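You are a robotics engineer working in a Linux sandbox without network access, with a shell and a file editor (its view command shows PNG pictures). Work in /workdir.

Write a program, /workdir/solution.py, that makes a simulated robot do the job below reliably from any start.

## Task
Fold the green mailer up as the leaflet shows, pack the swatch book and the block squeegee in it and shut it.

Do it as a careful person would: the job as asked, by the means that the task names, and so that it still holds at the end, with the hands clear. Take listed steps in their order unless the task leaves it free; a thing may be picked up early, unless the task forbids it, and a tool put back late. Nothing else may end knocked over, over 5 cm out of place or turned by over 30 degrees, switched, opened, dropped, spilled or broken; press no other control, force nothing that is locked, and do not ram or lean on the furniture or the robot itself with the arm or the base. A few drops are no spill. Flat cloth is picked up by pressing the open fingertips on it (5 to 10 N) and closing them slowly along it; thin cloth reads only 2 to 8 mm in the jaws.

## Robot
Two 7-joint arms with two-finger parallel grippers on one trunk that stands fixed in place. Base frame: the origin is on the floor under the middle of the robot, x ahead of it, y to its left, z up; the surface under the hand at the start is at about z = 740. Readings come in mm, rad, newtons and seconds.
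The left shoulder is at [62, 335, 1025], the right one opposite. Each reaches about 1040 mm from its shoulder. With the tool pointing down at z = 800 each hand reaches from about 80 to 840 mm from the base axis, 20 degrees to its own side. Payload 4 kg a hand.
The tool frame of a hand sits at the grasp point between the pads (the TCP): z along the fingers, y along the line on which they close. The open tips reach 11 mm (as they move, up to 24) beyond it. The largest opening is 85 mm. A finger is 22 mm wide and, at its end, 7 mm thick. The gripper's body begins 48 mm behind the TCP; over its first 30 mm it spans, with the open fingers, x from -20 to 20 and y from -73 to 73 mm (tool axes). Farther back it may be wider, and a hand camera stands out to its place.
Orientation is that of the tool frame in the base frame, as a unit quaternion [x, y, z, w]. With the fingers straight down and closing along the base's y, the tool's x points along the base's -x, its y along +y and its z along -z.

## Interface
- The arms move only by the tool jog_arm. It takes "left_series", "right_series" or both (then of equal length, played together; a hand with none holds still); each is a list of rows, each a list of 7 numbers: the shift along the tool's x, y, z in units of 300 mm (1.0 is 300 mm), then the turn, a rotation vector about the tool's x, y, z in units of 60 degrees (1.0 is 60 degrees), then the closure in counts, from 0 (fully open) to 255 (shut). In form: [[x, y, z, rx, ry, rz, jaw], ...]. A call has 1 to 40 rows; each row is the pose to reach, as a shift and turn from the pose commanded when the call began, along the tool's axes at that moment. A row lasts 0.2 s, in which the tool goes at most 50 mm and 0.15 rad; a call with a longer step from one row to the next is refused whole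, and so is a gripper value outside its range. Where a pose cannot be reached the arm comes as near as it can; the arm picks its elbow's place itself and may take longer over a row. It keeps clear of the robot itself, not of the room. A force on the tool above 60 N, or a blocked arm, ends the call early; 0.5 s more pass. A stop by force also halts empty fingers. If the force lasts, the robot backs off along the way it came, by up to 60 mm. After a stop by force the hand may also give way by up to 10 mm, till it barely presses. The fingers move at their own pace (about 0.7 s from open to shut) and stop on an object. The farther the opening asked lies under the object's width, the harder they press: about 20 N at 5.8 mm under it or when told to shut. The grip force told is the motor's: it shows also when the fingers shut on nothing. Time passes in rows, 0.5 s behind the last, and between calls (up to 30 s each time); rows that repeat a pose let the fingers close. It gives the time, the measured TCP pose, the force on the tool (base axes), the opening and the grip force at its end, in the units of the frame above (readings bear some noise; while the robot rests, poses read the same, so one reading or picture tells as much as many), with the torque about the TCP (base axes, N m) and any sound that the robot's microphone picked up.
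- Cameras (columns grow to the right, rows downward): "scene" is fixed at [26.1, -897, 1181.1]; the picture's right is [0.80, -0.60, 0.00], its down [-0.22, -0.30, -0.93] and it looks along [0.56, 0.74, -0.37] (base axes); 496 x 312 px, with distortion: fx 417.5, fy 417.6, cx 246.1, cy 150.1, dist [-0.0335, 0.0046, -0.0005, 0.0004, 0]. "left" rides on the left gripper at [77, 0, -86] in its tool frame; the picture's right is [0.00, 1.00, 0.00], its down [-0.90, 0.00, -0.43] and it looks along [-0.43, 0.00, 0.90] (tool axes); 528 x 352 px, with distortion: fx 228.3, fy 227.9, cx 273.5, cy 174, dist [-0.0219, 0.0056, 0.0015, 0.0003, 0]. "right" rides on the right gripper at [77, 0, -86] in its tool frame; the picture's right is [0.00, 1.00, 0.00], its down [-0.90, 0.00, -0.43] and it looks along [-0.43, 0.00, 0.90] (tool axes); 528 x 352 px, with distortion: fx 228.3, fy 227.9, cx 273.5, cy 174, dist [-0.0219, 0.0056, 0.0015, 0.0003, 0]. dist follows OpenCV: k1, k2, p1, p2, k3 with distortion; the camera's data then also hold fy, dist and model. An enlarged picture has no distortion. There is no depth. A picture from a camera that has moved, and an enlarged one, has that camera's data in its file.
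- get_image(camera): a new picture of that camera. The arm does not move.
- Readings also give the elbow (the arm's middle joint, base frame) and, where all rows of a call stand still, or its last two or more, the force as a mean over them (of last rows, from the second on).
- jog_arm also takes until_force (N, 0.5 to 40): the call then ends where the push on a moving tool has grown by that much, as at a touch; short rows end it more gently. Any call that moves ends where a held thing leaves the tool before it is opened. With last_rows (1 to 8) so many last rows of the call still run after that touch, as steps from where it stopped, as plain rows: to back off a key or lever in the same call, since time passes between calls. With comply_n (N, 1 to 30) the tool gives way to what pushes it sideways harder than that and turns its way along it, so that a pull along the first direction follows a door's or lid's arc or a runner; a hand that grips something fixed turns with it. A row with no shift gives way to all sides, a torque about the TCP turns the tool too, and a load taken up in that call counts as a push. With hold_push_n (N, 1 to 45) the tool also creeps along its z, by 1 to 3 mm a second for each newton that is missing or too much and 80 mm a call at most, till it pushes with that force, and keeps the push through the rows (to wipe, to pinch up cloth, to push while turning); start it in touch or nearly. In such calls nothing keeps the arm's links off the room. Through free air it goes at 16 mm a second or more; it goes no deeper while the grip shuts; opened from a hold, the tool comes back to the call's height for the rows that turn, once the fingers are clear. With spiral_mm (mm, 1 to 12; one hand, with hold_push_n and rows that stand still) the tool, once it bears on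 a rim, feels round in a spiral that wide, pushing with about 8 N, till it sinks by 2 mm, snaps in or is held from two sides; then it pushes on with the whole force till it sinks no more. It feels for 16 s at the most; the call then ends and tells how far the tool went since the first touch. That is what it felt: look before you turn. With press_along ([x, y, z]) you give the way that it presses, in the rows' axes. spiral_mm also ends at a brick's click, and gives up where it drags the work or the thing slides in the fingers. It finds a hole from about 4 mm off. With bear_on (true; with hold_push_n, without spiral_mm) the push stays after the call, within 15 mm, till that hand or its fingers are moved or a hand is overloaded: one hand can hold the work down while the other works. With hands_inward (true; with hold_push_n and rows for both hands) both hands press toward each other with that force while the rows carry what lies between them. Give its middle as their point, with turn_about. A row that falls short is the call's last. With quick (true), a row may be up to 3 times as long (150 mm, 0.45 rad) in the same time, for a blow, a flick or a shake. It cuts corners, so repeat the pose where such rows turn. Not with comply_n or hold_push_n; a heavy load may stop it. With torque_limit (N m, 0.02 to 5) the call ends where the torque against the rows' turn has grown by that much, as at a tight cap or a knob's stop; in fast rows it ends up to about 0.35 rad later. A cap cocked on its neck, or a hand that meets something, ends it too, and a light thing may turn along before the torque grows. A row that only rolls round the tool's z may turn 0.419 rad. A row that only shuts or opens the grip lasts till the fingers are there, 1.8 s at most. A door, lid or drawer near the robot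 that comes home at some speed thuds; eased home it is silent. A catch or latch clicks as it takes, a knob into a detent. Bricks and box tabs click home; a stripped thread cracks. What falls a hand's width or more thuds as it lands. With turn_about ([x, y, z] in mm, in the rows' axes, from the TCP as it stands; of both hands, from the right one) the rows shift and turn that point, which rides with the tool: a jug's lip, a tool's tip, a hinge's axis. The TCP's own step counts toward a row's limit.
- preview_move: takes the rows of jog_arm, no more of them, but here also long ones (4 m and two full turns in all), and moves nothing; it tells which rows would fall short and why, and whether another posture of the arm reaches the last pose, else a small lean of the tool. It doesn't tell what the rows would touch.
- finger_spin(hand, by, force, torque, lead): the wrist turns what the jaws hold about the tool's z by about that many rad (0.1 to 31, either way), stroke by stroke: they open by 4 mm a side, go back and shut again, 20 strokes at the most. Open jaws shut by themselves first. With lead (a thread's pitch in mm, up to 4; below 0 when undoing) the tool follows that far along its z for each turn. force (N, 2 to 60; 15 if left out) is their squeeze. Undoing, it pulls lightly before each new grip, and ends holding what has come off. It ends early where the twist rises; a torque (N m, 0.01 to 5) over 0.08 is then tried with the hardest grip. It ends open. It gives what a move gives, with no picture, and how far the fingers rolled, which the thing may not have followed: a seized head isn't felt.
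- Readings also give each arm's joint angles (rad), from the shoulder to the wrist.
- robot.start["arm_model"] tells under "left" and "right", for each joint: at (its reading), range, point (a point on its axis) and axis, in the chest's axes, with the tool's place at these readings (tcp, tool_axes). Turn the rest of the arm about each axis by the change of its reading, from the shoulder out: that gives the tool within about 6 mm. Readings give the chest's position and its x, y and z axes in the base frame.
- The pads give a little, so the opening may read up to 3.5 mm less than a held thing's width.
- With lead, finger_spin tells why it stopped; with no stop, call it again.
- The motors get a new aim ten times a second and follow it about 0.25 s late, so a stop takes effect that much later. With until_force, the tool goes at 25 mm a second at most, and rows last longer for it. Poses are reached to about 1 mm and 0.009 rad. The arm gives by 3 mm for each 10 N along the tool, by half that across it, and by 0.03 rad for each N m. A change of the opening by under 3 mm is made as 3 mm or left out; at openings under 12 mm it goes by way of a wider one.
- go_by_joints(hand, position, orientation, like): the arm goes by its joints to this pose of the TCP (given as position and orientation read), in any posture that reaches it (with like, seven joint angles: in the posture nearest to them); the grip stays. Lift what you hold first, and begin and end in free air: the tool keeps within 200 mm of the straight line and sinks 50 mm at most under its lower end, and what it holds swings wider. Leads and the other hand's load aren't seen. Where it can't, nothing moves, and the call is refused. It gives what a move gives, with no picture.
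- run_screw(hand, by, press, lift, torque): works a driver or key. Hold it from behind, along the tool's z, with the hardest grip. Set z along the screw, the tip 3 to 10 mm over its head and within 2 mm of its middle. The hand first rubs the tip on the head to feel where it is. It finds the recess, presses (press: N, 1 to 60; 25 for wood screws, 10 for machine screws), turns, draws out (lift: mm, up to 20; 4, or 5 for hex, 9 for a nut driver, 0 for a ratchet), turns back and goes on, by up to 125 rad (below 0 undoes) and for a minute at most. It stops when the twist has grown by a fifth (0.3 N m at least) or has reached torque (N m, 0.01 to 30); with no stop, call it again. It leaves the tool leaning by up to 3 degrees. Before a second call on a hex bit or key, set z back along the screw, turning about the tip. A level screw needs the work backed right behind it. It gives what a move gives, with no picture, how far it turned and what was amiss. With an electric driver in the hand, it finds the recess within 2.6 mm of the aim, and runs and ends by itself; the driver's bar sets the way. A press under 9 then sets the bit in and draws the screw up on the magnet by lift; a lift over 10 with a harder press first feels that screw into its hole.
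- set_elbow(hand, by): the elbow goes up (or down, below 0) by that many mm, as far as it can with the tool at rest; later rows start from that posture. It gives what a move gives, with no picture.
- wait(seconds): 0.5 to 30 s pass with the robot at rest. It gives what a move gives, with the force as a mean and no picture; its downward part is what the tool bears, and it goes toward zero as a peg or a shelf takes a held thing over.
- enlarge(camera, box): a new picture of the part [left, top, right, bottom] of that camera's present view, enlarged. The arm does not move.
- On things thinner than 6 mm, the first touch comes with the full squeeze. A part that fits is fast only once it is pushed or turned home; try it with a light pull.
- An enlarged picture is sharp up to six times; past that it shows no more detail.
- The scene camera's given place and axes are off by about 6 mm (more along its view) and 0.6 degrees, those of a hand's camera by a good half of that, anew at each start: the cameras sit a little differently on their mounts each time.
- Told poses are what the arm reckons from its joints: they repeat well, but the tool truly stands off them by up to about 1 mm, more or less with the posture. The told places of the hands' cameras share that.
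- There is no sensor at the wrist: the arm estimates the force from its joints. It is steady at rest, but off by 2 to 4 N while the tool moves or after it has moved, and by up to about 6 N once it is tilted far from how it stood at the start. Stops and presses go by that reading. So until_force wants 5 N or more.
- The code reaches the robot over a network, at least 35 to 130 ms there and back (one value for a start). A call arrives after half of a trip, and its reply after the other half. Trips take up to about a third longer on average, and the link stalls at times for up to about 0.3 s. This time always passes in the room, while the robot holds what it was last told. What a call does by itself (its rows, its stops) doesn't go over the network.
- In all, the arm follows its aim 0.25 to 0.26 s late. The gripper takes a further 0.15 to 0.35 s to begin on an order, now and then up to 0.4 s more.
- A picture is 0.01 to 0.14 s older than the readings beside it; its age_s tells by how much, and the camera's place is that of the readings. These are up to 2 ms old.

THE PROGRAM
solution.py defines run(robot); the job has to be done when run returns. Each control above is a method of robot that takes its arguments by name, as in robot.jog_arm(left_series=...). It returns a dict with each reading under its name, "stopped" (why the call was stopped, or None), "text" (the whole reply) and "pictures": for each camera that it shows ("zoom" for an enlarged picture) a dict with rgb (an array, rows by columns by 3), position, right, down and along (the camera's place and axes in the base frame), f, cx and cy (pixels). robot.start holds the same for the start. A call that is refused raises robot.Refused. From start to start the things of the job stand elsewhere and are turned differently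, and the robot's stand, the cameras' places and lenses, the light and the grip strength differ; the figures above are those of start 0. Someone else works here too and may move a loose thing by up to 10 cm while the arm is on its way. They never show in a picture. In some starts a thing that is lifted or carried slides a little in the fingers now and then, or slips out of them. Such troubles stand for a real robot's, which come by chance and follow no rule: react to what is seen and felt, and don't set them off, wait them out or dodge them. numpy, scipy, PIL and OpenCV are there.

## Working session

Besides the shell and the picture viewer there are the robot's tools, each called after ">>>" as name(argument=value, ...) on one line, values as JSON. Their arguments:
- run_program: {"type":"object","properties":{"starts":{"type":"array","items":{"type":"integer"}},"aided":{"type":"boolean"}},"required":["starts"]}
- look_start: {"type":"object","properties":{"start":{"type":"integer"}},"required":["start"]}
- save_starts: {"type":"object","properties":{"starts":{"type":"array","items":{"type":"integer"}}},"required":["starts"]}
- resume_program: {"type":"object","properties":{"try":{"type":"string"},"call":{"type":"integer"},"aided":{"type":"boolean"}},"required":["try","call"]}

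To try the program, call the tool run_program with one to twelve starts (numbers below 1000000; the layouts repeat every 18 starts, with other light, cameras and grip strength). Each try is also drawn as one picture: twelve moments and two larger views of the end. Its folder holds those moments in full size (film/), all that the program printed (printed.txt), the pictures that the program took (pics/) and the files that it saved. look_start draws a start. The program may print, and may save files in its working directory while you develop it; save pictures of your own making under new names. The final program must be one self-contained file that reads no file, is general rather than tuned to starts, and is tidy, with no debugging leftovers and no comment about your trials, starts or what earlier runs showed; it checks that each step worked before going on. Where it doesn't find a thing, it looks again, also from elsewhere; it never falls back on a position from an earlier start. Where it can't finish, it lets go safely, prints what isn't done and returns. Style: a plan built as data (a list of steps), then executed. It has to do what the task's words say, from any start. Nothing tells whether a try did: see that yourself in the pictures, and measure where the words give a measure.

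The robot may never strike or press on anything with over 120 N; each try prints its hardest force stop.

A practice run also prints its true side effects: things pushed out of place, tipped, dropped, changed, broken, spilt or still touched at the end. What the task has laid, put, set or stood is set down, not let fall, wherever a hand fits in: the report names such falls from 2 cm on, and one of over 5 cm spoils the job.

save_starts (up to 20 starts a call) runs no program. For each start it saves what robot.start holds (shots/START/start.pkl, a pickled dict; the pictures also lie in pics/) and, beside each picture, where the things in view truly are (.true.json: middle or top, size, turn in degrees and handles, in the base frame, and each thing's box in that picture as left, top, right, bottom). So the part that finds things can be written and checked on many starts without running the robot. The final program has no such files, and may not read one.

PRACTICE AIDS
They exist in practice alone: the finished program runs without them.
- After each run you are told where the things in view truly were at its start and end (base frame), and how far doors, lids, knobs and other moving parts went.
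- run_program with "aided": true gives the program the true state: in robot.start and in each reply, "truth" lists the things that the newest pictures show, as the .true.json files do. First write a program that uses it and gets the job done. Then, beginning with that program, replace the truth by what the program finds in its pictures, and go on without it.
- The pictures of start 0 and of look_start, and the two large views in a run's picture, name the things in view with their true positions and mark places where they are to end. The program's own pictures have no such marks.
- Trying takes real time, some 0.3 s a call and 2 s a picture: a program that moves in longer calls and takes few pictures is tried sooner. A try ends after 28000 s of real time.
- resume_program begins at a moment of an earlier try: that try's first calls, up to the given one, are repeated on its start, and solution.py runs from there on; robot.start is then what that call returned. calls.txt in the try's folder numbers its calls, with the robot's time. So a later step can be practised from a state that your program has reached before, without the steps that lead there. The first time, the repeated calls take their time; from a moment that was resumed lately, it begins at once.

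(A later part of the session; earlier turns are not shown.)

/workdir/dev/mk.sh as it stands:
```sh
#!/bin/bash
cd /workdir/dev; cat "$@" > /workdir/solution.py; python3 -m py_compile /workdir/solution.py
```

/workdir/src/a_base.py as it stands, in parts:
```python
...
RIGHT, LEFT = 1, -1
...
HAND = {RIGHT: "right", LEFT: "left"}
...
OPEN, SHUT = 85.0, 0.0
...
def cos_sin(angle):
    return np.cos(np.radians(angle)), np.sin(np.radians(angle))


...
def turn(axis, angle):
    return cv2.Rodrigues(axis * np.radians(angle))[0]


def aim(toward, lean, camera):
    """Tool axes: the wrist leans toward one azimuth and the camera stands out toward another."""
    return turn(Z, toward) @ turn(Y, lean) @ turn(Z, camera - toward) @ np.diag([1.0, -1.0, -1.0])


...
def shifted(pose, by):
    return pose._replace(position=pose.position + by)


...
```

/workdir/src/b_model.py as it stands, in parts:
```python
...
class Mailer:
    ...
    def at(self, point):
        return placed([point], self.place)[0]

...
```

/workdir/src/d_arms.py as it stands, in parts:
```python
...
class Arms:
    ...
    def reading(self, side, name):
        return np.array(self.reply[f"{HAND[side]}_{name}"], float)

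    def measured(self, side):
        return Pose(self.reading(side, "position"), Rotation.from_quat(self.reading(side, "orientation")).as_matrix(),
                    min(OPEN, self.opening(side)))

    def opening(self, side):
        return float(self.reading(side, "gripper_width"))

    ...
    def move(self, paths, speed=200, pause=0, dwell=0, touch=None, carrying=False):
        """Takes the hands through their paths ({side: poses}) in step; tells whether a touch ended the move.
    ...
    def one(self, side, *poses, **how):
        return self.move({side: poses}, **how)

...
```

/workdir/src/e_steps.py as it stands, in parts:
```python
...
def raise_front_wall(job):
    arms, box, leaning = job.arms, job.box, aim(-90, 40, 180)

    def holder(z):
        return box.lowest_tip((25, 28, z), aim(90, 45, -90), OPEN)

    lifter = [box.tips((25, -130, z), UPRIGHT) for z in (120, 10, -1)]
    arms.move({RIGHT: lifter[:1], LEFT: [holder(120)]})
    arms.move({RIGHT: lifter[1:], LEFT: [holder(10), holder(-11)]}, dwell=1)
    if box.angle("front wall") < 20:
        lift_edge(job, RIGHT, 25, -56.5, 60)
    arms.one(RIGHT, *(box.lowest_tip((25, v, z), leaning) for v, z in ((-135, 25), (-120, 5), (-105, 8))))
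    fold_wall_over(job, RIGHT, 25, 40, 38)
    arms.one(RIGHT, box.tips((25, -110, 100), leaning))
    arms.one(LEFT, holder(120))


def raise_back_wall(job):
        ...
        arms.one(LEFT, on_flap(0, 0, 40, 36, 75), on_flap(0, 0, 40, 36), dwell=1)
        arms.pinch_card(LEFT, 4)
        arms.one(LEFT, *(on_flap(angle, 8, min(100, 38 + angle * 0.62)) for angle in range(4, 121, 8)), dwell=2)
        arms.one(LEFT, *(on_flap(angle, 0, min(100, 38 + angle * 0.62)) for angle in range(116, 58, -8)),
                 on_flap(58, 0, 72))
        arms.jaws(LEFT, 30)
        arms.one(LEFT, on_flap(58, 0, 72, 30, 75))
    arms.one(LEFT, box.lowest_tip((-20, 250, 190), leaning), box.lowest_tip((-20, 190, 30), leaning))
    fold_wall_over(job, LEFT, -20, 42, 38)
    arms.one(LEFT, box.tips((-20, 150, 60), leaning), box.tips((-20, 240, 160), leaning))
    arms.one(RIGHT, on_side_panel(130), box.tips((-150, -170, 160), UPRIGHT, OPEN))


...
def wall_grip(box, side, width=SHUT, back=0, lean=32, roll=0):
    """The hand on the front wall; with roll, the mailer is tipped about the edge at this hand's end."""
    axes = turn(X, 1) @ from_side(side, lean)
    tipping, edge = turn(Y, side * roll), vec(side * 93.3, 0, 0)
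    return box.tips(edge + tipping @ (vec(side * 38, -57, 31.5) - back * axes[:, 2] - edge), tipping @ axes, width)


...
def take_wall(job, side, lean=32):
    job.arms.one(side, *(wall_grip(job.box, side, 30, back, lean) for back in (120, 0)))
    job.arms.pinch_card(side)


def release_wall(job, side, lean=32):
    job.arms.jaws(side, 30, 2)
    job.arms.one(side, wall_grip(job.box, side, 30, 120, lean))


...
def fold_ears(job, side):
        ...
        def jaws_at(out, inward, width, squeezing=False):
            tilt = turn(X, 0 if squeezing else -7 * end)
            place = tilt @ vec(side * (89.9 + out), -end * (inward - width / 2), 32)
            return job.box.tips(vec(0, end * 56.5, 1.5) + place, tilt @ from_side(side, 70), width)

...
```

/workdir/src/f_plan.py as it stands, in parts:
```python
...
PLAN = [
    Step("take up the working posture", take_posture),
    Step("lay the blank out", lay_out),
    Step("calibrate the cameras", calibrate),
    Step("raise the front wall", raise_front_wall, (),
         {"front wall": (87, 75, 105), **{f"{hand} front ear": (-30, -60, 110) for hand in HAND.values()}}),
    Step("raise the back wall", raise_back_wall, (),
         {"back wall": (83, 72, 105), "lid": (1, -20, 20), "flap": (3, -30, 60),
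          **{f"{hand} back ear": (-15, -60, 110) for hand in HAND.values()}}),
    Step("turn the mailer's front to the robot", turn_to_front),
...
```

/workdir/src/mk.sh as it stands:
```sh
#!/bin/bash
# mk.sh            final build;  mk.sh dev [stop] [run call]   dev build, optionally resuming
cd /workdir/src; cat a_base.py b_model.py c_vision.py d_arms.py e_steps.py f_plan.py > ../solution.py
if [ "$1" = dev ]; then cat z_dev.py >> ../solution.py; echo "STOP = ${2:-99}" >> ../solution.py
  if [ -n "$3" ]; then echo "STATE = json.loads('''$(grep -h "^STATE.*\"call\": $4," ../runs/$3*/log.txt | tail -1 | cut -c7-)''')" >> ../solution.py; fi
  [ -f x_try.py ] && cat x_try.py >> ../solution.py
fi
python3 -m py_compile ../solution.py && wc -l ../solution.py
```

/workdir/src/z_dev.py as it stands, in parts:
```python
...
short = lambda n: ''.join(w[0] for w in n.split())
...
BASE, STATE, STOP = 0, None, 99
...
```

View /workdir/start0/pics/000_scene.png

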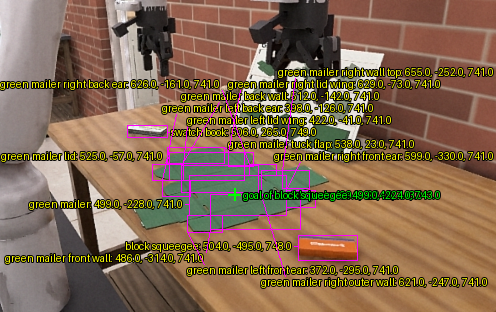

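```bash
cd /workdir; for r in 022 024 025 026; do echo "== $r"; grep -v "^ *$" runs/${r}_start17/printed.txt | cut -c1-230 | head -40; done; sed -n '/^def run/,$p' runs/026_start17/solution.py | head -40
```

```text
== 022
6 taken bw=82 fw=89 lbe=91 lfe=91 rfe=-31  box [481.0, -15.0, 742.0] -90.0 tilt 0
11 ear done 8.4 bw=78 fw=89 lbe=91 lfe=91 rbe=-14 rfe=88  box [481.0, -15.0, 742.0] -90.0 tilt 0
15 ear done 8.9 bw=84 fw=89 lbe=91 lfe=91 rbe=89 rfe=88  box [481.0, -15.0, 742.0] -90.0 tilt 0
18 rolled lF[-2.4  0.6  0.9] e[-0.1 -0.1 -0.2] bw=82 fw=89 lbe=91 lfe=90 low=6 rfe=88  box [481.0, -14.0, 751.0] -90.0 tilt 6
20 under rF[ 3.8 -3.2 -2. ] e[ 0.2  0.2 -0.2] bw=82 fw=89 lbe=91 lfe=90 low=1 rbe=89 rfe=88 riw=8 row=39 rwt=9  box [481.0, -15.0, 742.0] -90.0 tilt 0
22 (136, 50, 55, 42) rF[ 2.3 -2.5 -1.3] e[-0.   0.1 -0.9] bw=81 fw=89 lbe=91 lfe=90 low=1 rbe=89 rfe=88 riw=4 row=76 rwt=5  box [481.0, -15.0, 742.0] -90.0 tilt 0
24 (96, 45, 55, 42) rF[ 6.8 -3.2  1.8] e[1.4 0.6 0.1] bw=81 fw=89 lbe=91 lfe=90 rbe=91 rfe=91 riw=12 row=90 rwt=33  box [481.0, -12.0, 742.0] -90.0 tilt 0
26 (96, 43, 25, 42) rF[ 3.4 -0.7  3.8] e[-0.4  0.5  1.2] bw=82 fw=89 lbe=91 lfe=90 rbe=91 rfe=92 riw=31 row=90 rwt=66  box [481.0, -13.0, 742.0] -90.0 tilt 0
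28 (95.5, 36, 0, 42) rF[-0.3 -0.8  0.9] e[-0.3  0.   0.4] bw=83 fw=89 lbe=91 lfe=90 rbe=90 rfe=90 riw=59 row=90 rwt=73  box [481.0, -15.0, 742.0] -90.0 tilt 0
30 (95.5, 28, 0, 30) rF[-0.8 -0.5  1.4] e[ 0.5  0.4 -0. ] bw=83 fw=89 lbe=91 lfe=90 rbe=89 rfe=89 riw=76 row=88 rwt=77  box [481.0, -15.0, 742.0] -90.0 tilt 0
32 (95.5, 24, 0, 20) rF[-0.3 -2.2  1.2] e[ 0.2 -0.3 -0.7] bw=83 fw=89 lbe=91 lfe=90 rbe=89 rfe=89 riw=86 row=89 rwt=82  box [480.0, -15.0, 742.0] -90.0 tilt 0
34 (95, 24, 0, 10) rF[-3.2 -0.2  2. ] e[-0.7  0.1  0. ] bw=83 fw=89 lbe=91 lfe=90 rbe=90 rfe=90 riw=110 row=90 rwt=70  box [481.0, -16.0, 742.0] -90.0 tilt 0
36 squeezed rF[-3.5 -1.2  0.5] e[-0.6  0.1  0.3] bw=83 fw=89 lbe=91 lfe=90 rbe=90 rfe=90 riw=110 row=90 rwt=70  box [480.0, -16.0, 742.0] -90.0 tilt 0
9.2
38 free rF[ 0.7 -1.4  0. ] e[ 0.6 -0.  -0.8] bw=83 fw=89 lbe=91 lfe=90 rbe=90 rfe=90 riw=109 row=90 rwt=70  box [481.0, -15.0, 742.0] -90.0 tilt 0
== 024
['clock: 161.5', 'left_mean force: [0.38, -1.93, 0.41]', 'right_mean force: [-1.97, 1.92, 0.42]', "right joints allow a turn about the tool's z of: [6.283, -1.396]"]
  stopped: stopped in row 4 (right hand): the held thing left the tool; the comma
['clock: 163.6', "right joints allow a turn about the tool's z of: [6.283, -1.396]"]
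6 free rF[ 0.7 -0.7 -0.1] e[ 0.2 -0.3  0.9] bw=83 fw=89 lbe=91 lfe=90 rbe=90 rfe=90 riw=108 row=90 rwt=72  box [481.0, -15.0, 742.0] -90.0 tilt 0
182.46757835879416 42.17848941435696
['clock: 168.5', 'left_mean force: [0.86, 1.41, -0.36]', 'right_mean force: [-3.22, -2.63, 7.41]', "right joints allow a turn about the tool's z of: [6.283, -1.396]"]
9 press rF[ 2.5 -3.1  7.2] e[-0.3  0.4  4.5] bw=83 fw=89 lbe=91 lfe=90 rbe=90 rfe=90 riw=103 row=90 rwt=76  box [481.0, -15.0, 742.0] -90.0 tilt 0
['clock: 169.9', 'left_mean force: [1.06, 1.79, -0.88]', 'right_mean force: [-4.73, -3.42, 13.08]', "right joints allow a turn about the tool's z of: [6.283, -1.396]", 'heard: click, click']
11 press rF[ 3.2 -4.9 13.2] e[-1.   0.1  6.9] bw=87 fw=89 lbe=91 lfe=90 rbe=90 rfe=90 riw=100 row=90 rwt=80  box [481.0, -15.0, 742.0] -90.0 tilt 0 heard: click, click
['clock: 171.4', 'left_mean force: [1.22, 1.87, -1.04]', 'right_mean force: [-4.89, -3.28, 17.21]', "right joints allow a turn about the tool's z of: [6.283, -1.396]"]
13 press rF[ 3.3 -4.9 17.1] e[-1.1  0.1  9.7] bw=87 fw=89 lbe=91 lfe=90 rbe=90 rfe=90 riw=99 row=90 rwt=81  box [481.0, -15.0, 742.0] -90.0 tilt 0
15 free rF[ 0.8 -0.5 -0.2] e[0.2 0.1 0.8] bw=88 fw=89 lbe=91 lfe=90 rbe=90 riw=99 row=90 rwt=81 tf=3  box [481.0, -15.0, 742.0] -90.0 tilt 0
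182.13609297567672 42.00390143389643
== 025
8 under lF[-3.2  1.8  2.3] e[-0.6  0.5  0.1] bw=88 fw=89 lbe=91 lfe=90 liw=7 low=41 lwt=8 rfe=90 riw=99 row=90 rwt=81  box [482.0, -17.0, 742.0] -90.0 tilt 0
10 rolled lF[0.6 0.5 0.6] e[ 0.9 -0.1  1.7] bw=88 fw=89 lbe=90 lfe=90 liw=25 low=90 lwt=100 rfe=90 riw=99 row=90 rwt=81  box [482.0, -16.0, 742.0] -90.0 tilt 0
12 squeezed lF[ 3.7 -1.5  6.4] e[2.5 0.1 4.4] bw=88 fw=89 lbe=93 lfe=93 liw=95 low=90 lwt=74 rfe=90 riw=99 row=90 rwt=81  box [482.0, -15.0, 741.0] -90.0 tilt 0
15 pressed lF[-2.9 -5.1 21.6] e[ 1.  -0.1 11.7] bw=88 fw=89 lbe=90 lfe=90 liw=100 low=89 lwt=73 rfe=90 riw=99 row=90 rwt=81  box [482.0, -16.0, 741.0] -90.0 tilt 0
21 back lF[-5.3  4.7  4.4] e[-0.5  1.1  0.8] bw=87 fw=89 lbe=89 liw=58 lwt=55 l=-69 rfe=90 riw=99 row=90 rwt=81 tf=3  box [481.0, -16.0, 742.0] -90.0 tilt 0
25 open lbe=89 lfe=89 liw=58 low=51 lwt=55 l=-34 rfe=90 riw=99 row=90 rwt=81  box [482.0, -16.0, 741.0] -90.0 tilt 0
item 42.1
31 in lF[ 0.2 -0.1 -1.5] e[-0.5  0.1 -0.3] bw=89 fw=89 lbe=89 lfe=89 liw=58 low=51 lwt=55 l=-34 rfe=90 riw=99 row=90 rwt=81  box [482.0, -16.0, 741.0] -90.0 tilt 0
33 packed fw=88 lbe=89 lfe=89 liw=58 low=51 lwt=55 rfe=90 riw=99 row=90 rwt=80  box [482.0, -16.0, 741.0] -90.0 tilt 0
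item 50.0
39 in rF[-0.2 -0.3 -2. ] e[-0.6 -0.1 -0.3] bw=89 fw=88 lbe=89 lfe=89 liw=58 low=51 lwt=55 l=-34 rfe=90 riw=99 row=90 rwt=80  box [482.0, -16.0, 741.0] -90.0 tilt 0
41 packed fw=88 lbe=89 lfe=89 liw=58 low=51 lwt=55 l=-34 rfe=90 riw=99 row=90 rwt=80  box [482.0, -16.0, 741.0] -90.0 tilt 0
== 026
3 25 lF[ 2.9 -0.2  5.4] e[0.9 0.2 2.5] bw=88 fw=89 lbe=90 lfe=90 liw=60 low=90 lwt=99 rbe=90 rfe=90 riw=99 row=90 rwt=81  box [482.0, -16.0, 742.0] -90.0 tilt 0
5 19 lF[ 2.3 -0.7  6.9] e[ 0.5 -0.2  2.6] fw=89 lbe=89 lfe=89 liw=76 low=89 lwt=89 rbe=90 rfe=90 riw=99 row=90 rwt=81  box [482.0, -15.0, 742.0] -90.0 tilt 0
7 shut lF[ 1.7 -0.1 -1.4] e[-0.8 -0.3 -1.4] fw=89 lbe=90 lfe=90 liw=110 low=90 lwt=70 rbe=90 rfe=90 riw=99 row=90 rwt=81  box [482.0, -15.0, 742.0] -90.0 tilt 0
9.2
9 open lF[ 0.4 -0.9 -1.3] e[-0.7 -0.3 -1.2] fw=89 lbe=90 lfe=90 liw=101 low=90 lwt=78 rbe=90 rfe=90 riw=99 row=90 rwt=81  box [482.0, -16.0, 742.0] -90.0 tilt 0
11 pressed lF[-0.6 -5.  22. ] e[ 1.2 -0.3 10.5] fw=89 lbe=90 lfe=90 liw=86 low=90 lwt=94 rbe=90 rfe=90 riw=99 row=90 rwt=81  box [482.0, -16.0, 742.0] -90.0 tilt 0 heard: click, click
20 open lbe=90 lfe=90 liw=86 low=90 lwt=93 l=-36 rfe=90 riw=99 row=90 rwt=80  box [482.0, -16.0, 741.0] -90.0 tilt 0
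item 42.1
26 in lF[0.  1.5 2. ] e[-1.1  0.9 -0.6] bw=89 fw=89 lbe=90 lfe=90 liw=86 low=90 lwt=93 l=-36 riw=99 row=90 rwt=80  box [482.0, -16.0, 741.0] -90.0 tilt 0
28 packed fw=89 lbe=90 lfe=90 liw=86 low=90 lwt=93 l=-36 riw=99 row=90 rwt=80  box [482.0, -16.0, 741.0] -90.0 tilt 0
item 50.0
34 in rF[ 1.1 -0.4 -1.5] e[ 0.1 -0.  -0.3] bw=89 fw=89 lbe=90 liw=86 low=90 lwt=93 l=-36 riw=99 row=90 rwt=80 tf=3  box [482.0, -16.0, 741.0] -90.0 tilt 0
36 packed bw=89 fw=89 lbe=90 liw=86 low=90 lwt=93 l=-36 riw=99 row=90 rwt=80 tf=3  box [482.0, -16.0, 741.0] -90.0 tilt 0
41 lid up lF[-1.5  1.6  6.1] e[-0.6 -0.2 -0.9] bw=91 fw=89 lbe=90 liw=86 low=90 lwt=93 l=-6 riw=99 row=90 rwt=80 tf=3  box [484.0, -17.0, 742.0] -90.0 tilt 0
44 half bw=91 fw=89 lbe=90 liw=86 llw=1 low=90 lwt=93 l=-6 row=90 rwt=80 tf=33  box [481.0, -16.0, 741.0] -91.0 tilt 0
46 round bw=90 fw=89 lbe=90 liw=86 low=90 lwt=93 l=-6 riw=99 row=90 rwt=80 tf=77  box [484.0, -17.0, 741.0] -90.0 tilt 0
49 folded 29.7 bw=91 fw=89 lbe=90 liw=86 llw=1 low=90 lwt=93 l=-7 riw=99 row=90 rwt=80 tf=43  box [483.0, -16.0, 742.0] -90.0 tilt 0
52 half bw=91 fw=89 lbe=90 liw=86 llw=4 low=90 lwt=93 l=-7 rlw=29 row=90 rwt=80 tf=43  box [478.0, -13.0, 742.0] -93.0 tilt 0
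54 round bw=91 fw=89 lbe=90 liw=86 llw=2 low=90 lwt=93 l=-7 rlw=136 row=90 rwt=80 tf=43
57 folded 8.9 bw=91 fw=89 lbe=90 liw=86 low=90 lwt=93 l=-7 riw=99 rlw=88 row=90 rwt=80 tf=43  box [484.0, -16.0, 741.0] -90.0 tilt 0
def run(robot):
    b=Bot(robot); f=Fr(b,(481,-16),-90); b.cmd['left'][2]=J(42); b.cmd['right'][2]=255
    s=-1; az=90-90*s; h=HAND[s]; C=(s*90,0,40)
    def T(r,z,lean,jaw=255,off=0): return f.tip((s*(r+off*cs(lean)[0]),0,z-off*cs(lean)[1]),ori(az,lean,-90),jaw)
    def Bt(r,z,lean,W): return T(r,z,lean,J(W),-W/2)
    ks=[(95.5,30,0,36),(95.5,22,0,30),(95.5,15,0,25)]
    b.go(*[k for x in ks for k in ({h:Bt(*x)},{'n':1})],{'n':2},v=100); f.snap('25',C,150,h=h)
    b.go({h:Bt(95.5,15,0,19)},{'n':3}); f.snap('19',C,150,h=h)
    b.go({h:T(90.5,17,0)},{'n':2},{h:T(90,20,0)},{'n':2}); f.snap('shut',C,150,h=h); print(b.last[h+'_gripper_width'])
    b.go({h:T(88,20,0,J(24))},{'n':3},{h:T(88,78,0,J(24))}); f.snap('open',C,150,h=h); b.go({h:T(86,72,0)},{'n':3},{h:T(86,52,0),'v':40},{'n':3}); f.snap('pressed',C,150,h=h)
    b.go({h:T(86,110,0)})
    b.go({'left':f.tip((-200,30,150),ori(180,45,0),J(50))})
    takelid(b,f,-1,88); swing(b,f,-1,88,15); swing(b,f,-1,15,53); droplid(b,f,-1,53); drop(b,f,1); f.snap('open')
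    pack(b,f,-1,'swatch book',42,3); pack(b,f,1,'block squeegee',50,20)
    b.go({'left':f.tip((-200,60,150),ori(180,60,0),J(50))})
    takelid(b,f,-1,53); swing(b,f,-1,53,85); f.snap('lid up',h='left')
    b.go({'right':f.tip((150,60,260),ori(0,0,180),J(48))}); flap(b,f,1,85)
    b.go({'right':f.tip((220,90,200),ori(0,45,180),J(48))}); wing(b,f,1,85)
```

```bash
cd /workdir; cat dev/lib.py | head -120; cat dev/mont.py
```

```text
import numpy as np, cv2, time, json, re
from scipy.spatial.transform import Rotation as Rot
np.set_printoptions(precision=1,suppress=True,linewidth=200)
def rot(axis,deg):
    a=np.array(axis,float); return Rot.from_rotvec(a/np.linalg.norm(a)*np.radians(deg)).as_matrix()
X,Y,Z=np.eye(3)
DOWN=np.diag([-1.,1,-1])
def V(*a): return np.array(a,float)
def reach(jaw):
    w=42.7*(1-jaw/255.)
    return 11+np.sqrt(57.5**2-(w-5.7)**2)-44
class Bot:
    def __init__(s,robot):
        s.r=robot; s.last=robot.start; s.cmd={}; s.n=0
        for h in ('left','right'):
            s.cmd[h]=[*s.meas(h), 255*(1-min(1,s.last[h+'_gripper_width']/85.))]
            if s.cmd[h][2]>245: s.cmd[h][2]=255
    def meas(s,h):
        return np.array(s.last[h+'_position'],float),Rot.from_quat(s.last[h+'_orientation']).as_matrix()
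    def force(s,h): return np.array(s.last[h+'_wrist_force'])
    def sync(s,h): s.cmd[h][:2]=s.meas(h)
    def rows(s,keys,v=200,w=0.7):
        cur={h:list(s.cmd[h]) for h in s.cmd}; out=[]
        for k in keys:
            n=1
            for h,g in k.items():
                if h=='n': n=max(n,g); continue
                if h=='v': continue
                n=max(n,np.linalg.norm(g[0]-cur[h][0])/(k.get('v',v)*.2),Rot.from_matrix(cur[h][1].T@g[1]).magnitude()/(w*.2))
            n=int(np.ceil(n-1e-6))
            for i in range(1,n+1):
                row={}
                for h in cur:
                    if h in k:
                        g=k[h]; t=i/n
                        row[h]=[cur[h][0]+(g[0]-cur[h][0])*t,cur[h][1]@Rot.from_rotvec(Rot.from_matrix(cur[h][1].T@g[1]).as_rotvec()*t).as_matrix(),g[2] if len(g)>2 and g[2] is not None else cur[h][2]]
                    else: row[h]=cur[h]
                out.append(row)
            cur=out[-1]
        return out
    def series(s,rows,hands):
        a={}
        for h in hands:
            p0,R0,_=s.cmd[h]
            a[h+'_series']=[[*map(float,R0.T@(r[h][0]-p0)/300),*map(float,Rot.from_matrix(R0.T@r[h][1]).as_rotvec()/np.radians(60)),float(r[h][2])] for r in rows]
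        return a
    def go(s,*keys,v=200,w=0.7,**kw):
        hands=[h for h in s.cmd if any(h in k for k in keys)]
        rows=s.rows(keys,v,w)
        while rows:
            n=min(40,len(rows))
            for i in range(n):
                if any(Rot.from_matrix(s.cmd[h][1].T@rows[i][h][1]).magnitude()>2.8 for h in hands): n=i;break
            part,rows=rows[:n],rows[n:]
            s.last=s.r.jog_arm(**s.series(part,hands),**kw); s.n+=1
            for h in hands: s.cmd[h]=list(part[-1][h])
            if ' hand out of reach' in s.last['text']:
                print('  SHORT',s.extra())
                for h in hands: s.sync(h)
            if s.last['stopped'] or 'hold_push_n' in kw:
                for h in hands: s.sync(h)
                if s.last['stopped']:
                    print('  stopped:',s.last['stopped'][:70])
                    if 'left the tool' in s.last['stopped']:
                        k=int(re.search(r'row (\d+)',s.last['stopped']).group(1))
                        rem=part[max(0,k-1):]+rows
                        rows=s.rows([{h:rem[0][h] for h in hands}],v,w)+rem[1:]
                        continue
                    break
        return s.last
    def extra(s):
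        return [l for l in s.last['text'].split('\n') if not l.startswith(('left_','right_','chest','clock')) and 'joints allow' not in l]
    def show(s,tag=''):
        o=f"[{s.n}] {tag} t={s.last['clock']}"
        for h in s.cmd:
            p,R=s.meas(h); o+=f" | {h[0]} p{p} e{p-s.cmd[h][0]} a{np.degrees(Rot.from_matrix(R.T@s.cmd[h][1]).magnitude()):.1f} F{s.force(h)} w{s.last[h+'_gripper_width']}"
        print(o,*s.extra())
    def truth(s,r=None):
        return {t['name'].replace('green mailer ',''):t for t in (r or s.last).get('truth',[])}
    def angles(s,r=None):
        T=s.truth(r); o=' '.join(''.join(w[0] for w in n.split())+f"={t['now']:.0f}" for n,t in sorted(T.items()) if 'now' in t and abs(t['now'])>.6)
        if 'green mailer' in T: o+=f"  box {T['green mailer']['centre']} {T['green mailer']['yaw']} tilt {T['green mailer']['tilt']}"
        return o
    def zoom(s,P,half=200,cam='scene'):
        c=s.r.start['pictures'].get(cam) if not hasattr(s,'scene') else s.scene
        if c is None: c=s.scene=s.r.get_image(camera='scene')['pictures']['scene']; s.n+=1
        d=P-c['position']; z=d@c['along']; u=c['cx']+c['f']*(d@c['right'])/z; v=c['cy']+c['f']*(d@c['down'])/z; k=half*c['f']/z
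        r=s.r.enlarge(camera=cam,box=[int(max(0,u-k)),int(max(0,v-k*.63)),int(min(496,u+k)),int(min(312,v+k*.63))]); s.n+=1
        return r

def frame(b):
    T=b.truth(b.r.start if 'green mailer' not in b.truth() else None)
    c=V(*T['green mailer']['centre']); c[2]=740; return c,rot(Z,T['green mailer']['yaw'])
def tip(P,R,jaw=255,off=(0,0)):
    return (P-R@V(off[0],off[1],reach(jaw)),R,jaw)
def ori(lean_az,lean,cam_az):
    return rot(Z,lean_az)@rot(Y,lean)@rot(Z,cam_az-lean_az+180)@DOWN
class Fr:
    def __init__(s,b,c,yaw): s.b=b; s.set(c,yaw)
    def set(s,c,yaw): s.c=V(c[0],c[1],740); s.M=rot(Z,yaw); s.yaw=yaw
    def W(s,u,v,z): return s.c+s.M@V(u,v,z)
    def tip(s,P,R,jaw=255,off=(0,0)): return tip(s.W(*P),s.M@R,jaw,off)
    def low(s,P,R,jaw=255):
        "pose whose lowest tip edge is at P"
        off=[-11*np.clip(R[2,0]*20,-1,1),-(5.5 if jaw==255 else 0)*np.clip(R[2,1]*20,-1,1)]
        return s.tip(P,R,jaw,off)
    def snap(s,tag,P=(0,0,50),half=190,h=None):
        b=s.b; ex=b.extra(); r=b.zoom(s.W(*P),half); print(b.n,tag,*[f"{k[0]}F{s.M.T@b.force(k)} e{s.M.T@(b.meas(k)[0]-b.cmd[k][0])}" for k in ([h] if h else [])],b.angles(r),*ex)
        return b.truth(r)
cs=lambda a:(np.cos(np.radians(a)),np.sin(np.radians(a)))
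def J(w): return 255*(1-w/85.)
def servo(b,h,pose,n=2,tol=1.2,cap=14):
    p=pose[0].copy()
    for i in range(n):
        e=pose[0]-b.meas(h)[0]
        if np.linalg.norm(e)<tol: break
        p=p+e; d=p-pose[0]; p=pose[0]+d*min(1,cap/np.linalg.norm(d))
        b.go({h:(p,pose[1],pose[2])},{'n':1},v=40)
def resync(b,*hs):
    for i in range(2): b.last=b.r.jog_arm(**{h+'_series':[[0,0,-.05,0,0,0,float(b.cmd[h][2])]]*2 for h in hs}); b.n+=1
import sys,glob,numpy as np,cv2,os
run=sorted(glob.glob('/workdir/runs/*'))[-1] if sys.argv[1]=='-' else glob.glob('/workdir/runs/'+sys.argv[1]+'*')[0]
pat=sys.argv[2] if len(sys.argv)>2 else '*'
cols=int(sys.argv[3]) if len(sys.argv)>3 else 3
f=sorted(glob.glob(run+'/pics/'+pat+'.png')) if not pat.startswith('/') else sorted(glob.glob(run+pat))
if len(sys.argv)>4: f=eval('f['+sys.argv[4]+']')
ims=[]
for x in f:
    im=cv2.resize(cv2.imread(x),(496,320)); cv2.putText(im,os.path.basename(x)[:-4],(3,14),0,.5,(0,255,255),1); ims.append(im)
while len(ims)%cols: ims.append(ims[0]*0)
cv2.imwrite('/tmp/a.png',np.vstack([np.hstack(ims[i:i+cols]) for i in range(0,len(ims),cols)])); print(run,len(f))
```

```bash
cd /workdir/src; cat >> z_dev.py <<'EOF'
def snap(job, tag, P=(0, 0, 50), half=150, side=None, only=None):
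    if not hasattr(job, 'scene'): job.scene = SPY.get_image(camera='scene')['pictures']['scene']
    c = job.scene; d = job.box.at(P) - c['position']; z = d @ c['along']
    u = c['cx'] + c['f'] * (d @ c['right']) / z; v = c['cy'] + c['f'] * (d @ c['down']) / z; k = half * c['f'] / z
    SPY.enlarge(camera='scene', box=[int(max(0, u - k)), int(max(0, v - k * .63)), int(min(496, u + k)), int(min(312, v + k * .63))])
    T, M, a = SPY.truth, turn(Z, job.box.place[2]), job.arms
    o = ' '.join(f"{short(n)}={t['now']:.0f}" for n, t in sorted(T.items()) if 'now' in t and abs(t['now']) > .6 and (only is None or short(n) in only.split()))
    m = T.get('green mailer')
    print(SPY.n + BASE, tag, *([f"F{a.reading(side, 'wrist_force') @ M} e{(a.measured(side).position - a.pose[side].position) @ M} w{a.opening(side)}"] if side else []), o, m['centre'][:2], m['yaw'], m['tilt'] or '')
EOF
cat > x_try.py <<'EOF'
def roll_side_wall(job, side):
    arms, box = job.arms, job.box
    h = HAND[side][0]
    def S(tag): snap(job, tag, (side * 90, 0, 40), 120, side, f"bw fw {h}ow {h}wt {h}iw {h}be")
    def tips(u, z, lean, width=SHUT, v=0):
        return box.tips((side * u, v, z), aim(90 - 90 * side, lean, -90), width)
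    def outer_finger(u, z, lean, width):
        cos, sin = cos_sin(lean)
        return tips(u - width / 2 * cos, z + width / 2 * sin, lean, width)
    def go(*stages):
        arms.one(side, *(outer_finger(*stage) for stage in stages), speed=100, pause=1, dwell=1); S(str(stages[-1]))
    take_wall(job, -side)
    S('taken')
    arms.one(side, tips(250, 100, 45))
    arms.move({side: [tips(240, 8, 48)], -side: [wall_grip(box, -side, roll=6)]}, dwell=1)
    arms.one(side, tips(205, 8, 48))
    arms.move({side: [tips(200, 20, 48), tips(185, 45, 50), tips(165, 66, 55)], -side: [wall_grip(box, -side)]}, dwell=1)
    go((175, 38, 55, 42), (160, 40, 55, 42), (136, 50, 55, 42), (115, 52, 58, 42), (104, 50, 60, 42), (96, 45, 62, 40))
    go((96, 35, 62, 40))
    go((96, 25, 62, 40))
    go((96, 20, 62, 40))
    go((96, 15, 62, 40))
    go((96, 24, 55, 42), (96, 32, 40, 42), (96, 38, 25, 42), (95.5, 38, 10, 42), (95.5, 36, 0, 42))
    go((95.5, 30, 0, 36), (95.5, 22, 0, 30), (95.5, 15, 0, 25))
    go((95.5, 15, 0, 19))
    arms.one(side, tips(90.5, 17, 0), tips(90, 20, 0), pause=2); S('shut')
    arms.one(side, tips(90, 20, 0, 14), dwell=3); S('14')
    arms.one(side, tips(88, 20, 0, 24), dwell=3); S('24')
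    arms.one(side, tips(88, 78, 0, 24)); S('up')
    arms.one(side, tips(86, 74, 0), dwell=3)
    arms.one(side, tips(86, 52, 0), speed=40, dwell=3); S('press')
    arms.one(side, tips(86, 110, 0), tips(200, 170, 20, v=-20))
    release_wall(job, -side)
PLAN[8:10] = [s._replace(action=roll_side_wall) for s in PLAN[8:10]]
ATTEMPTS = 1
EOF
./mk.sh dev 9 037 214
```

```text
1266 ../solution.py
```

>>> resume_program(try="037_start9", call=214, aided=true)

```text
start 9: the program ran to its end; ended at 449 s after 45 calls; force stops 0; side effects: none; picture: runs/038_start9/film.png
truly, at the start (base frame, mm): green mailer middle [527.0, -115.0, 741.0], turned -109.0 degrees; swatch book middle [651.0, 229.0, 749.0], turned -71.0 degrees; green mailer inside top [531.0, -116.0, 743.0], turned -109.0 degrees; block squeegee middle [637.0, -317.0, 748.0], turned -63.0 degrees; green mailer left inner wall middle [589.0, 66.0, 741.0], turned to 0.0 degrees (shut 90.0, open 0.0); green mailer left wall top middle [578.0, 35.0, 741.0], turned to 0.0 degrees (shut 90.0, open 0.0); green mailer left front ear middle [483.0, 22.0, 741.0], turned to -0.0 degrees (shut 90.0, open 0.0); green mailer left outer wall middle [567.0, 3.0, 741.0], turned to -0.0 degrees (shut 90.0, open 0.0); green mailer right inner wall middle [466.0, -296.0, 741.0], turned to 0.0 degrees (shut 90.0, open 0.0); green mailer right wall top middle [477.0, -264.0, 741.0], turned to 0.0 degrees (shut 90.0, open 0.0); green mailer right outer wall middle [487.0, -232.0, 741.0], turned to -0.0 degrees (shut 90.0, open 0.0); green mailer right front ear middle [409.0, -196.0, 741.0], turned to -0.0 degrees (shut 90.0, open 0.0); green mailer left back ear middle [646.0, -34.0, 741.0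], turned to 0.0 degrees (shut 90.0, open 0.0); green mailer right back ear middle [572.0, -251.0, 741.0], turned to 0.0 degrees (shut 90.0, open 0.0); green mailer front wall middle [445.0, -87.0, 741.0], turned to 0.0 degrees (shut 90.0, open 0.0); green mailer right lid wing middle [658.0, -269.0, 741.0], turned to 0.0 degrees (shut 90.0, open 0.0)
truly, at the end (base frame, mm): green mailer middle [466.0, -44.0, 741.0], turned -97.0 degrees; swatch book middle [738.0, 300.0, 749.0], turned 180.0 degrees; green mailer inside top [470.0, -44.0, 743.0], turned -97.0 degrees; block squeegee middle [644.0, -421.0, 748.0], turned 0.0 degrees; green mailer right lid wing middle [537.0, -158.0, 855.0], turned to 0.8 degrees (shut 90.0, open 0.0); green mailer right inner wall middle [445.0, -208.0, 799.0], turned to 23.4 degrees (shut 90.0, open 0.0); green mailer right wall top middle [447.0, -194.0, 769.0], turned to 19.4 degrees (shut 90.0, open 0.0); green mailer right back ear middle [494.0, -139.0, 776.0], turned to 88.2 degrees (shut 90.0, open 0.0); green mailer tuck flap middle [569.0, -57.0, 933.0], turned to 3.1 degrees (shut 90.0, open 0.0); green mailer right outer wall middle [451.0, -164.0, 754.0], turned to 24.3 degrees (shut 90.0, open 0.0); green mailer right front ear middle [416.0, -129.0, 776.0], turned to 88.0 degrees (shut 90.0, open 0.0); green mailer lid middle [550.0, -55.0, 854.0], turned to -0.7 degrees (shut 90.0, open 0.0); green mailer back wall middle [530.0, -52.0, 771.0], turned to 76.3 degrees (shut 90.0, open 0.0); green mailer front wall middle [404.0, -36.0, 771.0], turned to 76.9 degrees (shut 90.0, open 0.0); green mailer left lid wing middle [564.0, 49.0, 855.0], turned to 1.1 degrees (shut 90.0, open 0.0); green mailer left back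 ear middle [517.0, 42.0, 776.0], turned to 87.5 degrees (shut 90.0, open 0.0)
truly, parts that move: green mailer left inner wall turns from 90 (shut) to 0 (open) degrees: 0 at the start, 0 to 1.9 on the way, 1.2 at the end; green mailer left wall top turns from 90 (shut) to 0 (open) degrees: 0 at the start, -0.4 to 2.1 on the way, 1.1 at the end; green mailer left front ear turns from 90 (shut) to 0 (open) degrees: -0 at the start, -67.7 to 167.7 on the way, 69.8 at the end; green mailer left outer wall turns from 90 (shut) to 0 (open) degrees: -0 at the start, -0.7 to 24.9 on the way, 12.8 at the end; green mailer right inner wall turns from 90 (shut) to 0 (open) degrees: 0 at the start, -0.1 to 110.8 on the way, 23.4 at the end; green mailer right wall top turns from 90 (shut) to 0 (open) degrees: 0 at the start, 0 to 77 on the way, 19.4 at the end; green mailer right outer wall turns from 90 (shut) to 0 (open) degrees: -0 at the start, -0 to 90.5 on the way, 24.3 at the end; green mailer right front ear turns from 90 (shut) to 0 (open) degrees: -0 at the start, -67.7 to 166.2 on the way, 88 at the end
218 taken F[ 2.7 -3.2  0.6] e[0.1 0.1 0. ] w84.7 bw=81 fw=89 rbe=88 [471.0, -3.0] -92.0 
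224 (96, 45, 62, 40) F[ 4.4 -2.1  3.8] e[-0.4  0.8  2.1] w39.6 bw=79 fw=89 rbe=90 riw=12 row=90 rwt=28 [471.0, -1.0] -91.0 
226 (96, 35, 62, 40) F[ 1.  -1.6  7.3] e[-1.4 -0.1  3.9] w40.0 bw=79 fw=89 rbe=92 riw=11 row=90 rwt=46 [471.0, -1.0] -91.0 
228 (96, 25, 62, 40) F[ 0.3 -2.4 10. ] e[-1.7 -0.2  4.6] w40.3 bw=79 fw=89 rbe=92 riw=13 row=88 rwt=75 [471.0, -2.0] -91.0 
230 (96, 20, 62, 40) F[ 1.3 -2.7 12.8] e[-1.7 -0.1  6.3] w40.7 bw=80 fw=89 rbe=93 riw=23 row=88 rwt=77 [471.0, -2.0] -91.0 
232 (96, 15, 62, 40) F[ 1.6 -2.2 16.3] e[-2.5 -0.1  7.8] w41.4 bw=80 fw=89 rbe=94 riw=44 row=89 rwt=74 [471.0, -2.0] -91.0 
234 (95.5, 36, 0, 42) F[-1.3 -1.1  1.8] e[-0.5  0.4  1. ] w51.4 bw=81 fw=89 rbe=91 riw=50 row=88 rwt=77 [471.0, -3.0] -92.0 
    21 go stopped in row 6 (right hand): the held thing left the tool; the commanded 
237 (95.5, 15, 0, 25) F[1.3 0.9 3. ] e[0.2 0.5 1.2] w22.9 bw=82 fw=89 rbe=90 riw=90 row=89 rwt=74 [471.0, -2.0] -91.0 
239 (95.5, 15, 0, 19) F[-0.6  0.5  0.8] e[0.  0.4 1.2] w17.0 bw=82 fw=89 rbe=90 riw=96 row=89 rwt=75 [471.0, -2.0] -92.0 
241 shut F[ 0.4  0.5 -3.3] e[ 0.1  0.4 -0.7] w9.2 bw=82 fw=89 rbe=90 riw=111 row=90 rwt=69 [471.0, -2.0] -91.0 1
243 14 F[-2.4 -0.7 -0.5] e[-0.5  0.7  0.1] w14.4 bw=82 fw=90 rbe=90 riw=108 row=90 rwt=67 [471.0, -3.0] -92.0 1
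245 24 F[-0.1 -0.4  0.6] e[0.  0.3 0.5] w24.4 bw=82 fw=89 rbe=89 riw=100 row=89 rwt=66 [471.0, -2.0] -92.0 
247 up F[-0.   1.  -0.5] e[ 0.  -0.1  1.3] w24.4 bw=81 fw=89 rbe=88 riw=63 row=54 rwt=43 [471.0, -2.0] -92.0 
250 press F[ 7.2 -3.4 18. ] e[4.3 0.8 8.8] w11.1 bw=81 fw=89 rbe=91 riw=52 row=35 rwt=70 [471.0, 0.0] -91.0 
    38 jaws  left hand out of reach, approached as far as the arm can: row 1 (row 1: the arm can't take that pose from this posture; short by 0.0 mm and 0.07 rad)
[257] 442s 8 roll_side_wall F26 [466.3 -42.8 -97.4] e[ 0.3  1.2 -0.4] n295 m[0.223, 0.013] row=26/24 rwt=-44/19 riw=87/23
roll the right side wall in: the right outer wall stands at 26 degrees
Gave up: it failed 1 times. at roll the right side wall in
```

```bash
cd /workdir/src; cp x_try.py ../dev/x_roll.py; cat > x_try.py <<'EOF'
def fold_wall_over(job, side, u, lean, start):
    axes = aim(-90 * side, lean, 180)
    def S(tag): snap(job, tag, (0, 0, 30), 150, side, "bw fw l tf rbe lbe rfe lfe")
    def finger(angle):
        cos, sin = cos_sin(angle)
        edge = -side * 5.5 * np.clip((angle - 127.5) / 12.5, -1, 1)
        return job.box.tips((u, -side * (56.5 + 48 * cos + 2 * sin), 1.5 + 48 * sin - 2 * cos), axes, SHUT, (0, edge))
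    job.arms.one(side, *map(finger, range(start, 151, 8))); S('150')
    for depth in (8, 15, 20, 25, 30):
        job.arms.one(side, shifted(finger(150), -depth * Z), speed=30, dwell=4); S(depth)
    job.arms.one(side, *map(finger, range(150, 60, -10))); S('off')
ATTEMPTS = 1
EOF
./mk.sh dev 4 037 142
```

```text
1243 ../solution.py
```

>>> resume_program(try="037_start9", call=142, aided=true)

```text
start 9: the program ran to its end; ended at 317 s after 33 calls; force stops 0; side effects: none; picture: runs/039_start9/film.png
truly, at the start (base frame, mm): green mailer middle [527.0, -115.0, 741.0], turned -109.0 degrees; swatch book middle [651.0, 229.0, 749.0], turned -71.0 degrees; green mailer inside top [531.0, -116.0, 743.0], turned -109.0 degrees; block squeegee middle [637.0, -317.0, 748.0], turned -63.0 degrees; green mailer left inner wall middle [589.0, 66.0, 741.0], turned to 0.0 degrees (shut 90.0, open 0.0); green mailer left wall top middle [578.0, 35.0, 741.0], turned to 0.0 degrees (shut 90.0, open 0.0); green mailer left front ear middle [483.0, 22.0, 741.0], turned to -0.0 degrees (shut 90.0, open 0.0); green mailer left outer wall middle [567.0, 3.0, 741.0], turned to -0.0 degrees (shut 90.0, open 0.0); green mailer right inner wall middle [466.0, -296.0, 741.0], turned to 0.0 degrees (shut 90.0, open 0.0); green mailer right wall top middle [477.0, -264.0, 741.0], turned to 0.0 degrees (shut 90.0, open 0.0); green mailer right outer wall middle [487.0, -232.0, 741.0], turned to -0.0 degrees (shut 90.0, open 0.0); green mailer right front ear middle [409.0, -196.0, 741.0], turned to -0.0 degrees (shut 90.0, open 0.0); green mailer left back ear middle [646.0, -34.0, 741.0], turned to 0.0 degrees (shut 90.0, open 0.0); green mailer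 right back ear middle [572.0, -251.0, 741.0], turned to 0.0 degrees (shut 90.0, open 0.0); green mailer front wall middle [445.0, -87.0, 741.0], turned to 0.0 degrees (shut 90.0, open 0.0); green mailer right lid wing middle [658.0, -269.0, 741.0], turned to 0.0 degrees (shut 90.0, open 0.0)
truly, at the end (base frame, mm): green mailer middle [528.0, -47.0, 741.0], turned -5.0 degrees; swatch book middle [738.0, 300.0, 749.0], turned 180.0 degrees; green mailer inside top [529.0, -43.0, 743.0], turned -5.0 degrees; block squeegee middle [644.0, -421.0, 748.0], turned 0.0 degrees; green mailer front wall middle [523.0, -109.0, 771.0], turned to 79.3 degrees (shut 90.0, open 0.0); green mailer right front ear middle [633.0, -131.0, 768.0], turned to -31.9 degrees (shut 90.0, open 0.0); green mailer tuck flap middle [532.0, -8.0, 938.0], turned to 3.4 degrees (shut 90.0, open 0.0); green mailer left front ear middle [411.0, -112.0, 768.0], turned to -31.9 degrees (shut 90.0, open 0.0); green mailer lid middle [533.0, 0.0, 857.0], turned to 0.7 degrees (shut 90.0, open 0.0); green mailer left lid wing middle [429.0, 9.0, 858.0], turned to 0.1 degrees (shut 90.0, open 0.0); green mailer right lid wing middle [637.0, -9.0, 858.0], turned to 0.1 degrees (shut 90.0, open 0.0); green mailer back wall middle [533.0, 7.0, 772.0], turned to 93.9 degrees (shut 90.0, open 0.0); green mailer left back ear middle [425.0, 31.0, 772.0], turned to -35.7 degrees (shut 90.0, open 0.0); green mailer right outer wall middle [652.0, -58.0, 742.0], turned to 0.0 degrees (shut 90.0, open 0.0); green mailer right back ear middle [644.0, 12.0, 772.0], turned to -35.7 degrees (shut 90.0, open 0.0); green mailer left outer wall middle [405.0, -37.0, 742.0], turned to 0.0 degrees (shut 90.0, open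 0.0)
truly, parts that move: green mailer left inner wall turns from 90 (shut) to 0 (open) degrees: 0 at the start, 0 to 1.6 on the way, 0.2 at the end; green mailer left wall top turns from 90 (shut) to 0 (open) degrees: 0 at the start, -0.4 to 1.2 on the way, -0.2 at the end; green mailer left front ear turns from 90 (shut) to 0 (open) degrees: -0 at the start, -67.7 to 0.1 on the way, -31.9 at the end; green mailer left outer wall turns from 90 (shut) to 0 (open) degrees: -0 at the start, -2.8 to 0.3 on the way, 0 at the end; green mailer right inner wall turns from 90 (shut) to 0 (open) degrees: 0 at the start, -0.1 to 0 on the way, -0.1 at the end; green mailer right wall top turns from 90 (shut) to 0 (open) degrees: 0 at the start, 0 to 0.1 on the way, 0 at the end; green mailer right outer wall turns from 90 (shut) to 0 (open) degrees: -0 at the start, -0 to 0.2 on the way, 0 at the end; green mailer right front ear turns from 90 (shut) to 0 (open) degrees: -0 at the start, -67.7 to 0.1 on the way, -31.9 at the end
158 150 F[-3.7 10.3 10.4] e[-0.8  2.9  4.5] w0.0 bw=140 fw=88 lbe=-5 lfe=-32 l=2 rbe=-5 rfe=-32 tf=3 [529.0, -48.0] -5.0 
160 8 F[-3.1  4.9 15. ] e[-0.8 -0.3  8.5] w0.0 bw=145 fw=88 lbe=-18 lfe=-32 l=1 rbe=-18 rfe=-32 tf=3 [529.0, -48.0] -5.0 
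162 15 F[-3.2  4.3 22.2] e[-1.  -2.4 12.2] w0.0 bw=149 fw=88 lbe=-28 lfe=-32 l=1 rbe=-28 rfe=-32 tf=3 [529.0, -48.0] -5.0 
164 20 F[-4.1  2.7 26. ] e[-0.9 -3.3 15.3] w0.0 bw=152 fw=87 lbe=-39 lfe=-32 l=-1 rbe=-39 rfe=-32 tf=3 [529.0, -48.0] -5.0 
166 25 F[-3.6  0.4 26.2] e[-0.9 -5.4 15.9] w0.0 bw=158 fw=79 lbe=-59 lfe=-32 l=-8 rbe=-59 rfe=-32 tf=3 [529.0, -48.0] -5.0 
168 30 F[-2.9 -1.8 28.2] e[-0.8 -6.6 17.3] w0.0 bw=162 fw=79 lbe=-75 lfe=-32 l=-15 rbe=-75 rfe=-32 tf=3 [529.0, -48.0] -5.0 
170 off F[ 0.9 -0.5  1.1] e[-1.3 -1.2  0.4] w0.0 bw=94 fw=79 lbe=-36 lfe=-32 l=1 rbe=-36 rfe=-32 tf=3 [529.0, -48.0] -5.0 
[175] 316s 4 raise_back_wall F29 [527.9 -46.4  -5.1] e[-0.1  0.6 -0.1] n269 m[0.013] fw=93/79 bw=94/94 l=-1/1 f=-4/3 rbe=-38/-36 lbe=-38/-36
DONE
```

```bash
cd /workdir/src
python3 - <<'EOF'
import re
s=open('e_steps.py').read()
s=s.replace('''def fold_wall_over(job, side, u, lean, start):
    """Pushes the wall on this hand's side far over and presses it, so that it springs back to upright."""''','''def fold_wall_over(job, side, u, lean, depth):
    """Pushes the wall on this hand's side far over and presses it, so that it springs back to upright."""''')
s=s.replace('''    job.arms.one(side, *map(finger, range(start, 151, 8)))
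    for depth in (8, 15):
        job.arms.one(side, shifted(finger(150), -depth * Z), speed=30, dwell=8)
''','''    job.arms.one(side, *map(finger, range(38, 151, 8)))
    job.arms.one(side, shifted(finger(150), -depth * Z), speed=20, dwell=6)
''')
s=s.replace("fold_wall_over(job, RIGHT, 25, 40, 38)","fold_wall_over(job, RIGHT, 25, 40, 17)").replace("fold_wall_over(job, LEFT, -20, 42, 38)","fold_wall_over(job, LEFT, -20, 42, 31)")
s=s.replace("tilt = turn(X, 0 if squeezing else -7 * end)","tilt = turn(X, 0 if squeezing else -3 * end)")
open('e_steps.py','w').write(s)
s=open('f_plan.py').read()
s=s.replace('"back wall": (83, 72, 105)','"back wall": (92, 84, 105)').replace('''f"{hand} back ear": (-15,''','''f"{hand} back ear": (-35,''')
open('f_plan.py','w').write(s)
s=open('../dev/x_roll.py').read()
s=s.replace('''    go((96, 35, 62, 40))
    go((96, 25, 62, 40))
    go((96, 20, 62, 40))
    go((96, 15, 62, 40))
    go((96, 24, 55, 42), (96, 32''','''    go((96, 35, 62, 40), (96, 25, 62, 40))
    go((96, 20, 62, 40))
    go((96, 26, 55, 42), (96, 34''')
open('x_try.py','w').write(s)
EOF
grep -n "def ear" -A14 ../dev/e4.py; ./mk.sh dev 9 037 142
```

```text
61:def ear(b,f,h,s,t,a):
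62-    O=V(s*89.9,t*56.5,1.5)
63-    def P(o,n,W=48,a=83):
64-        eh=V(0,t*cs(a)[0],cs(a)[1]); en=V(0,-t*cs(a)[1],cs(a)[0])
65-        return f.tip(O+s*X*o+en*(n-W/2)+eh*32,rot(X,-t*(90-a))@ori(90-90*s,70,90+90*s),J(W))
66-    b.go({h:P(75,-48)},{h:P(32,-48)},*[{h:P(*k),'v':100} for k in ((32,-10),(31,8),(24,18),(14,25),(3,27),(-10,26),(-22,24))])
67-    b.go({h:P(-22,4.5,9,90)},{'n':5}); w=b.last[h+'_gripper_width']
68-    b.go({h:P(-22,14,15,90)},{'n':1},{h:P(-20,23,24,90)},{'n':1},{h:P(-5,24,24,90)},{h:P(20,24,24,90),'v':60},{h:P(75,24,24,90)}); f.snap(f'ear done {w}',(s*50,0,40),150)
69:def ears(b,f,s,T):
70-    h,o=('right','left') if s>0 else ('left','right')
71-    b.go({h:f.tip((s*230,-40,170),ori(90-90*s,0,-90),J(48)),o:f.tip((-s*230,-40,170),ori(90-90*s,0,-90),0)})
72-    b.go({h:f.tip((s*200,-60,120),ori(90-90*s,50,90+90*s),J(48)),o:hold(f,-s,100)}); b.go({o:hold(f,-s,10)},{o:hold(f,-s,-8)})
73-    ear(b,f,h,s,-1,T['front wall']['now']); ear(b,f,h,s,1,T['back wall']['now'])
74-    b.go({h:f.tip((s*230,0,150),ori(90-90*s,50,90+90*s),J(48))})
1263 ../solution.py
```

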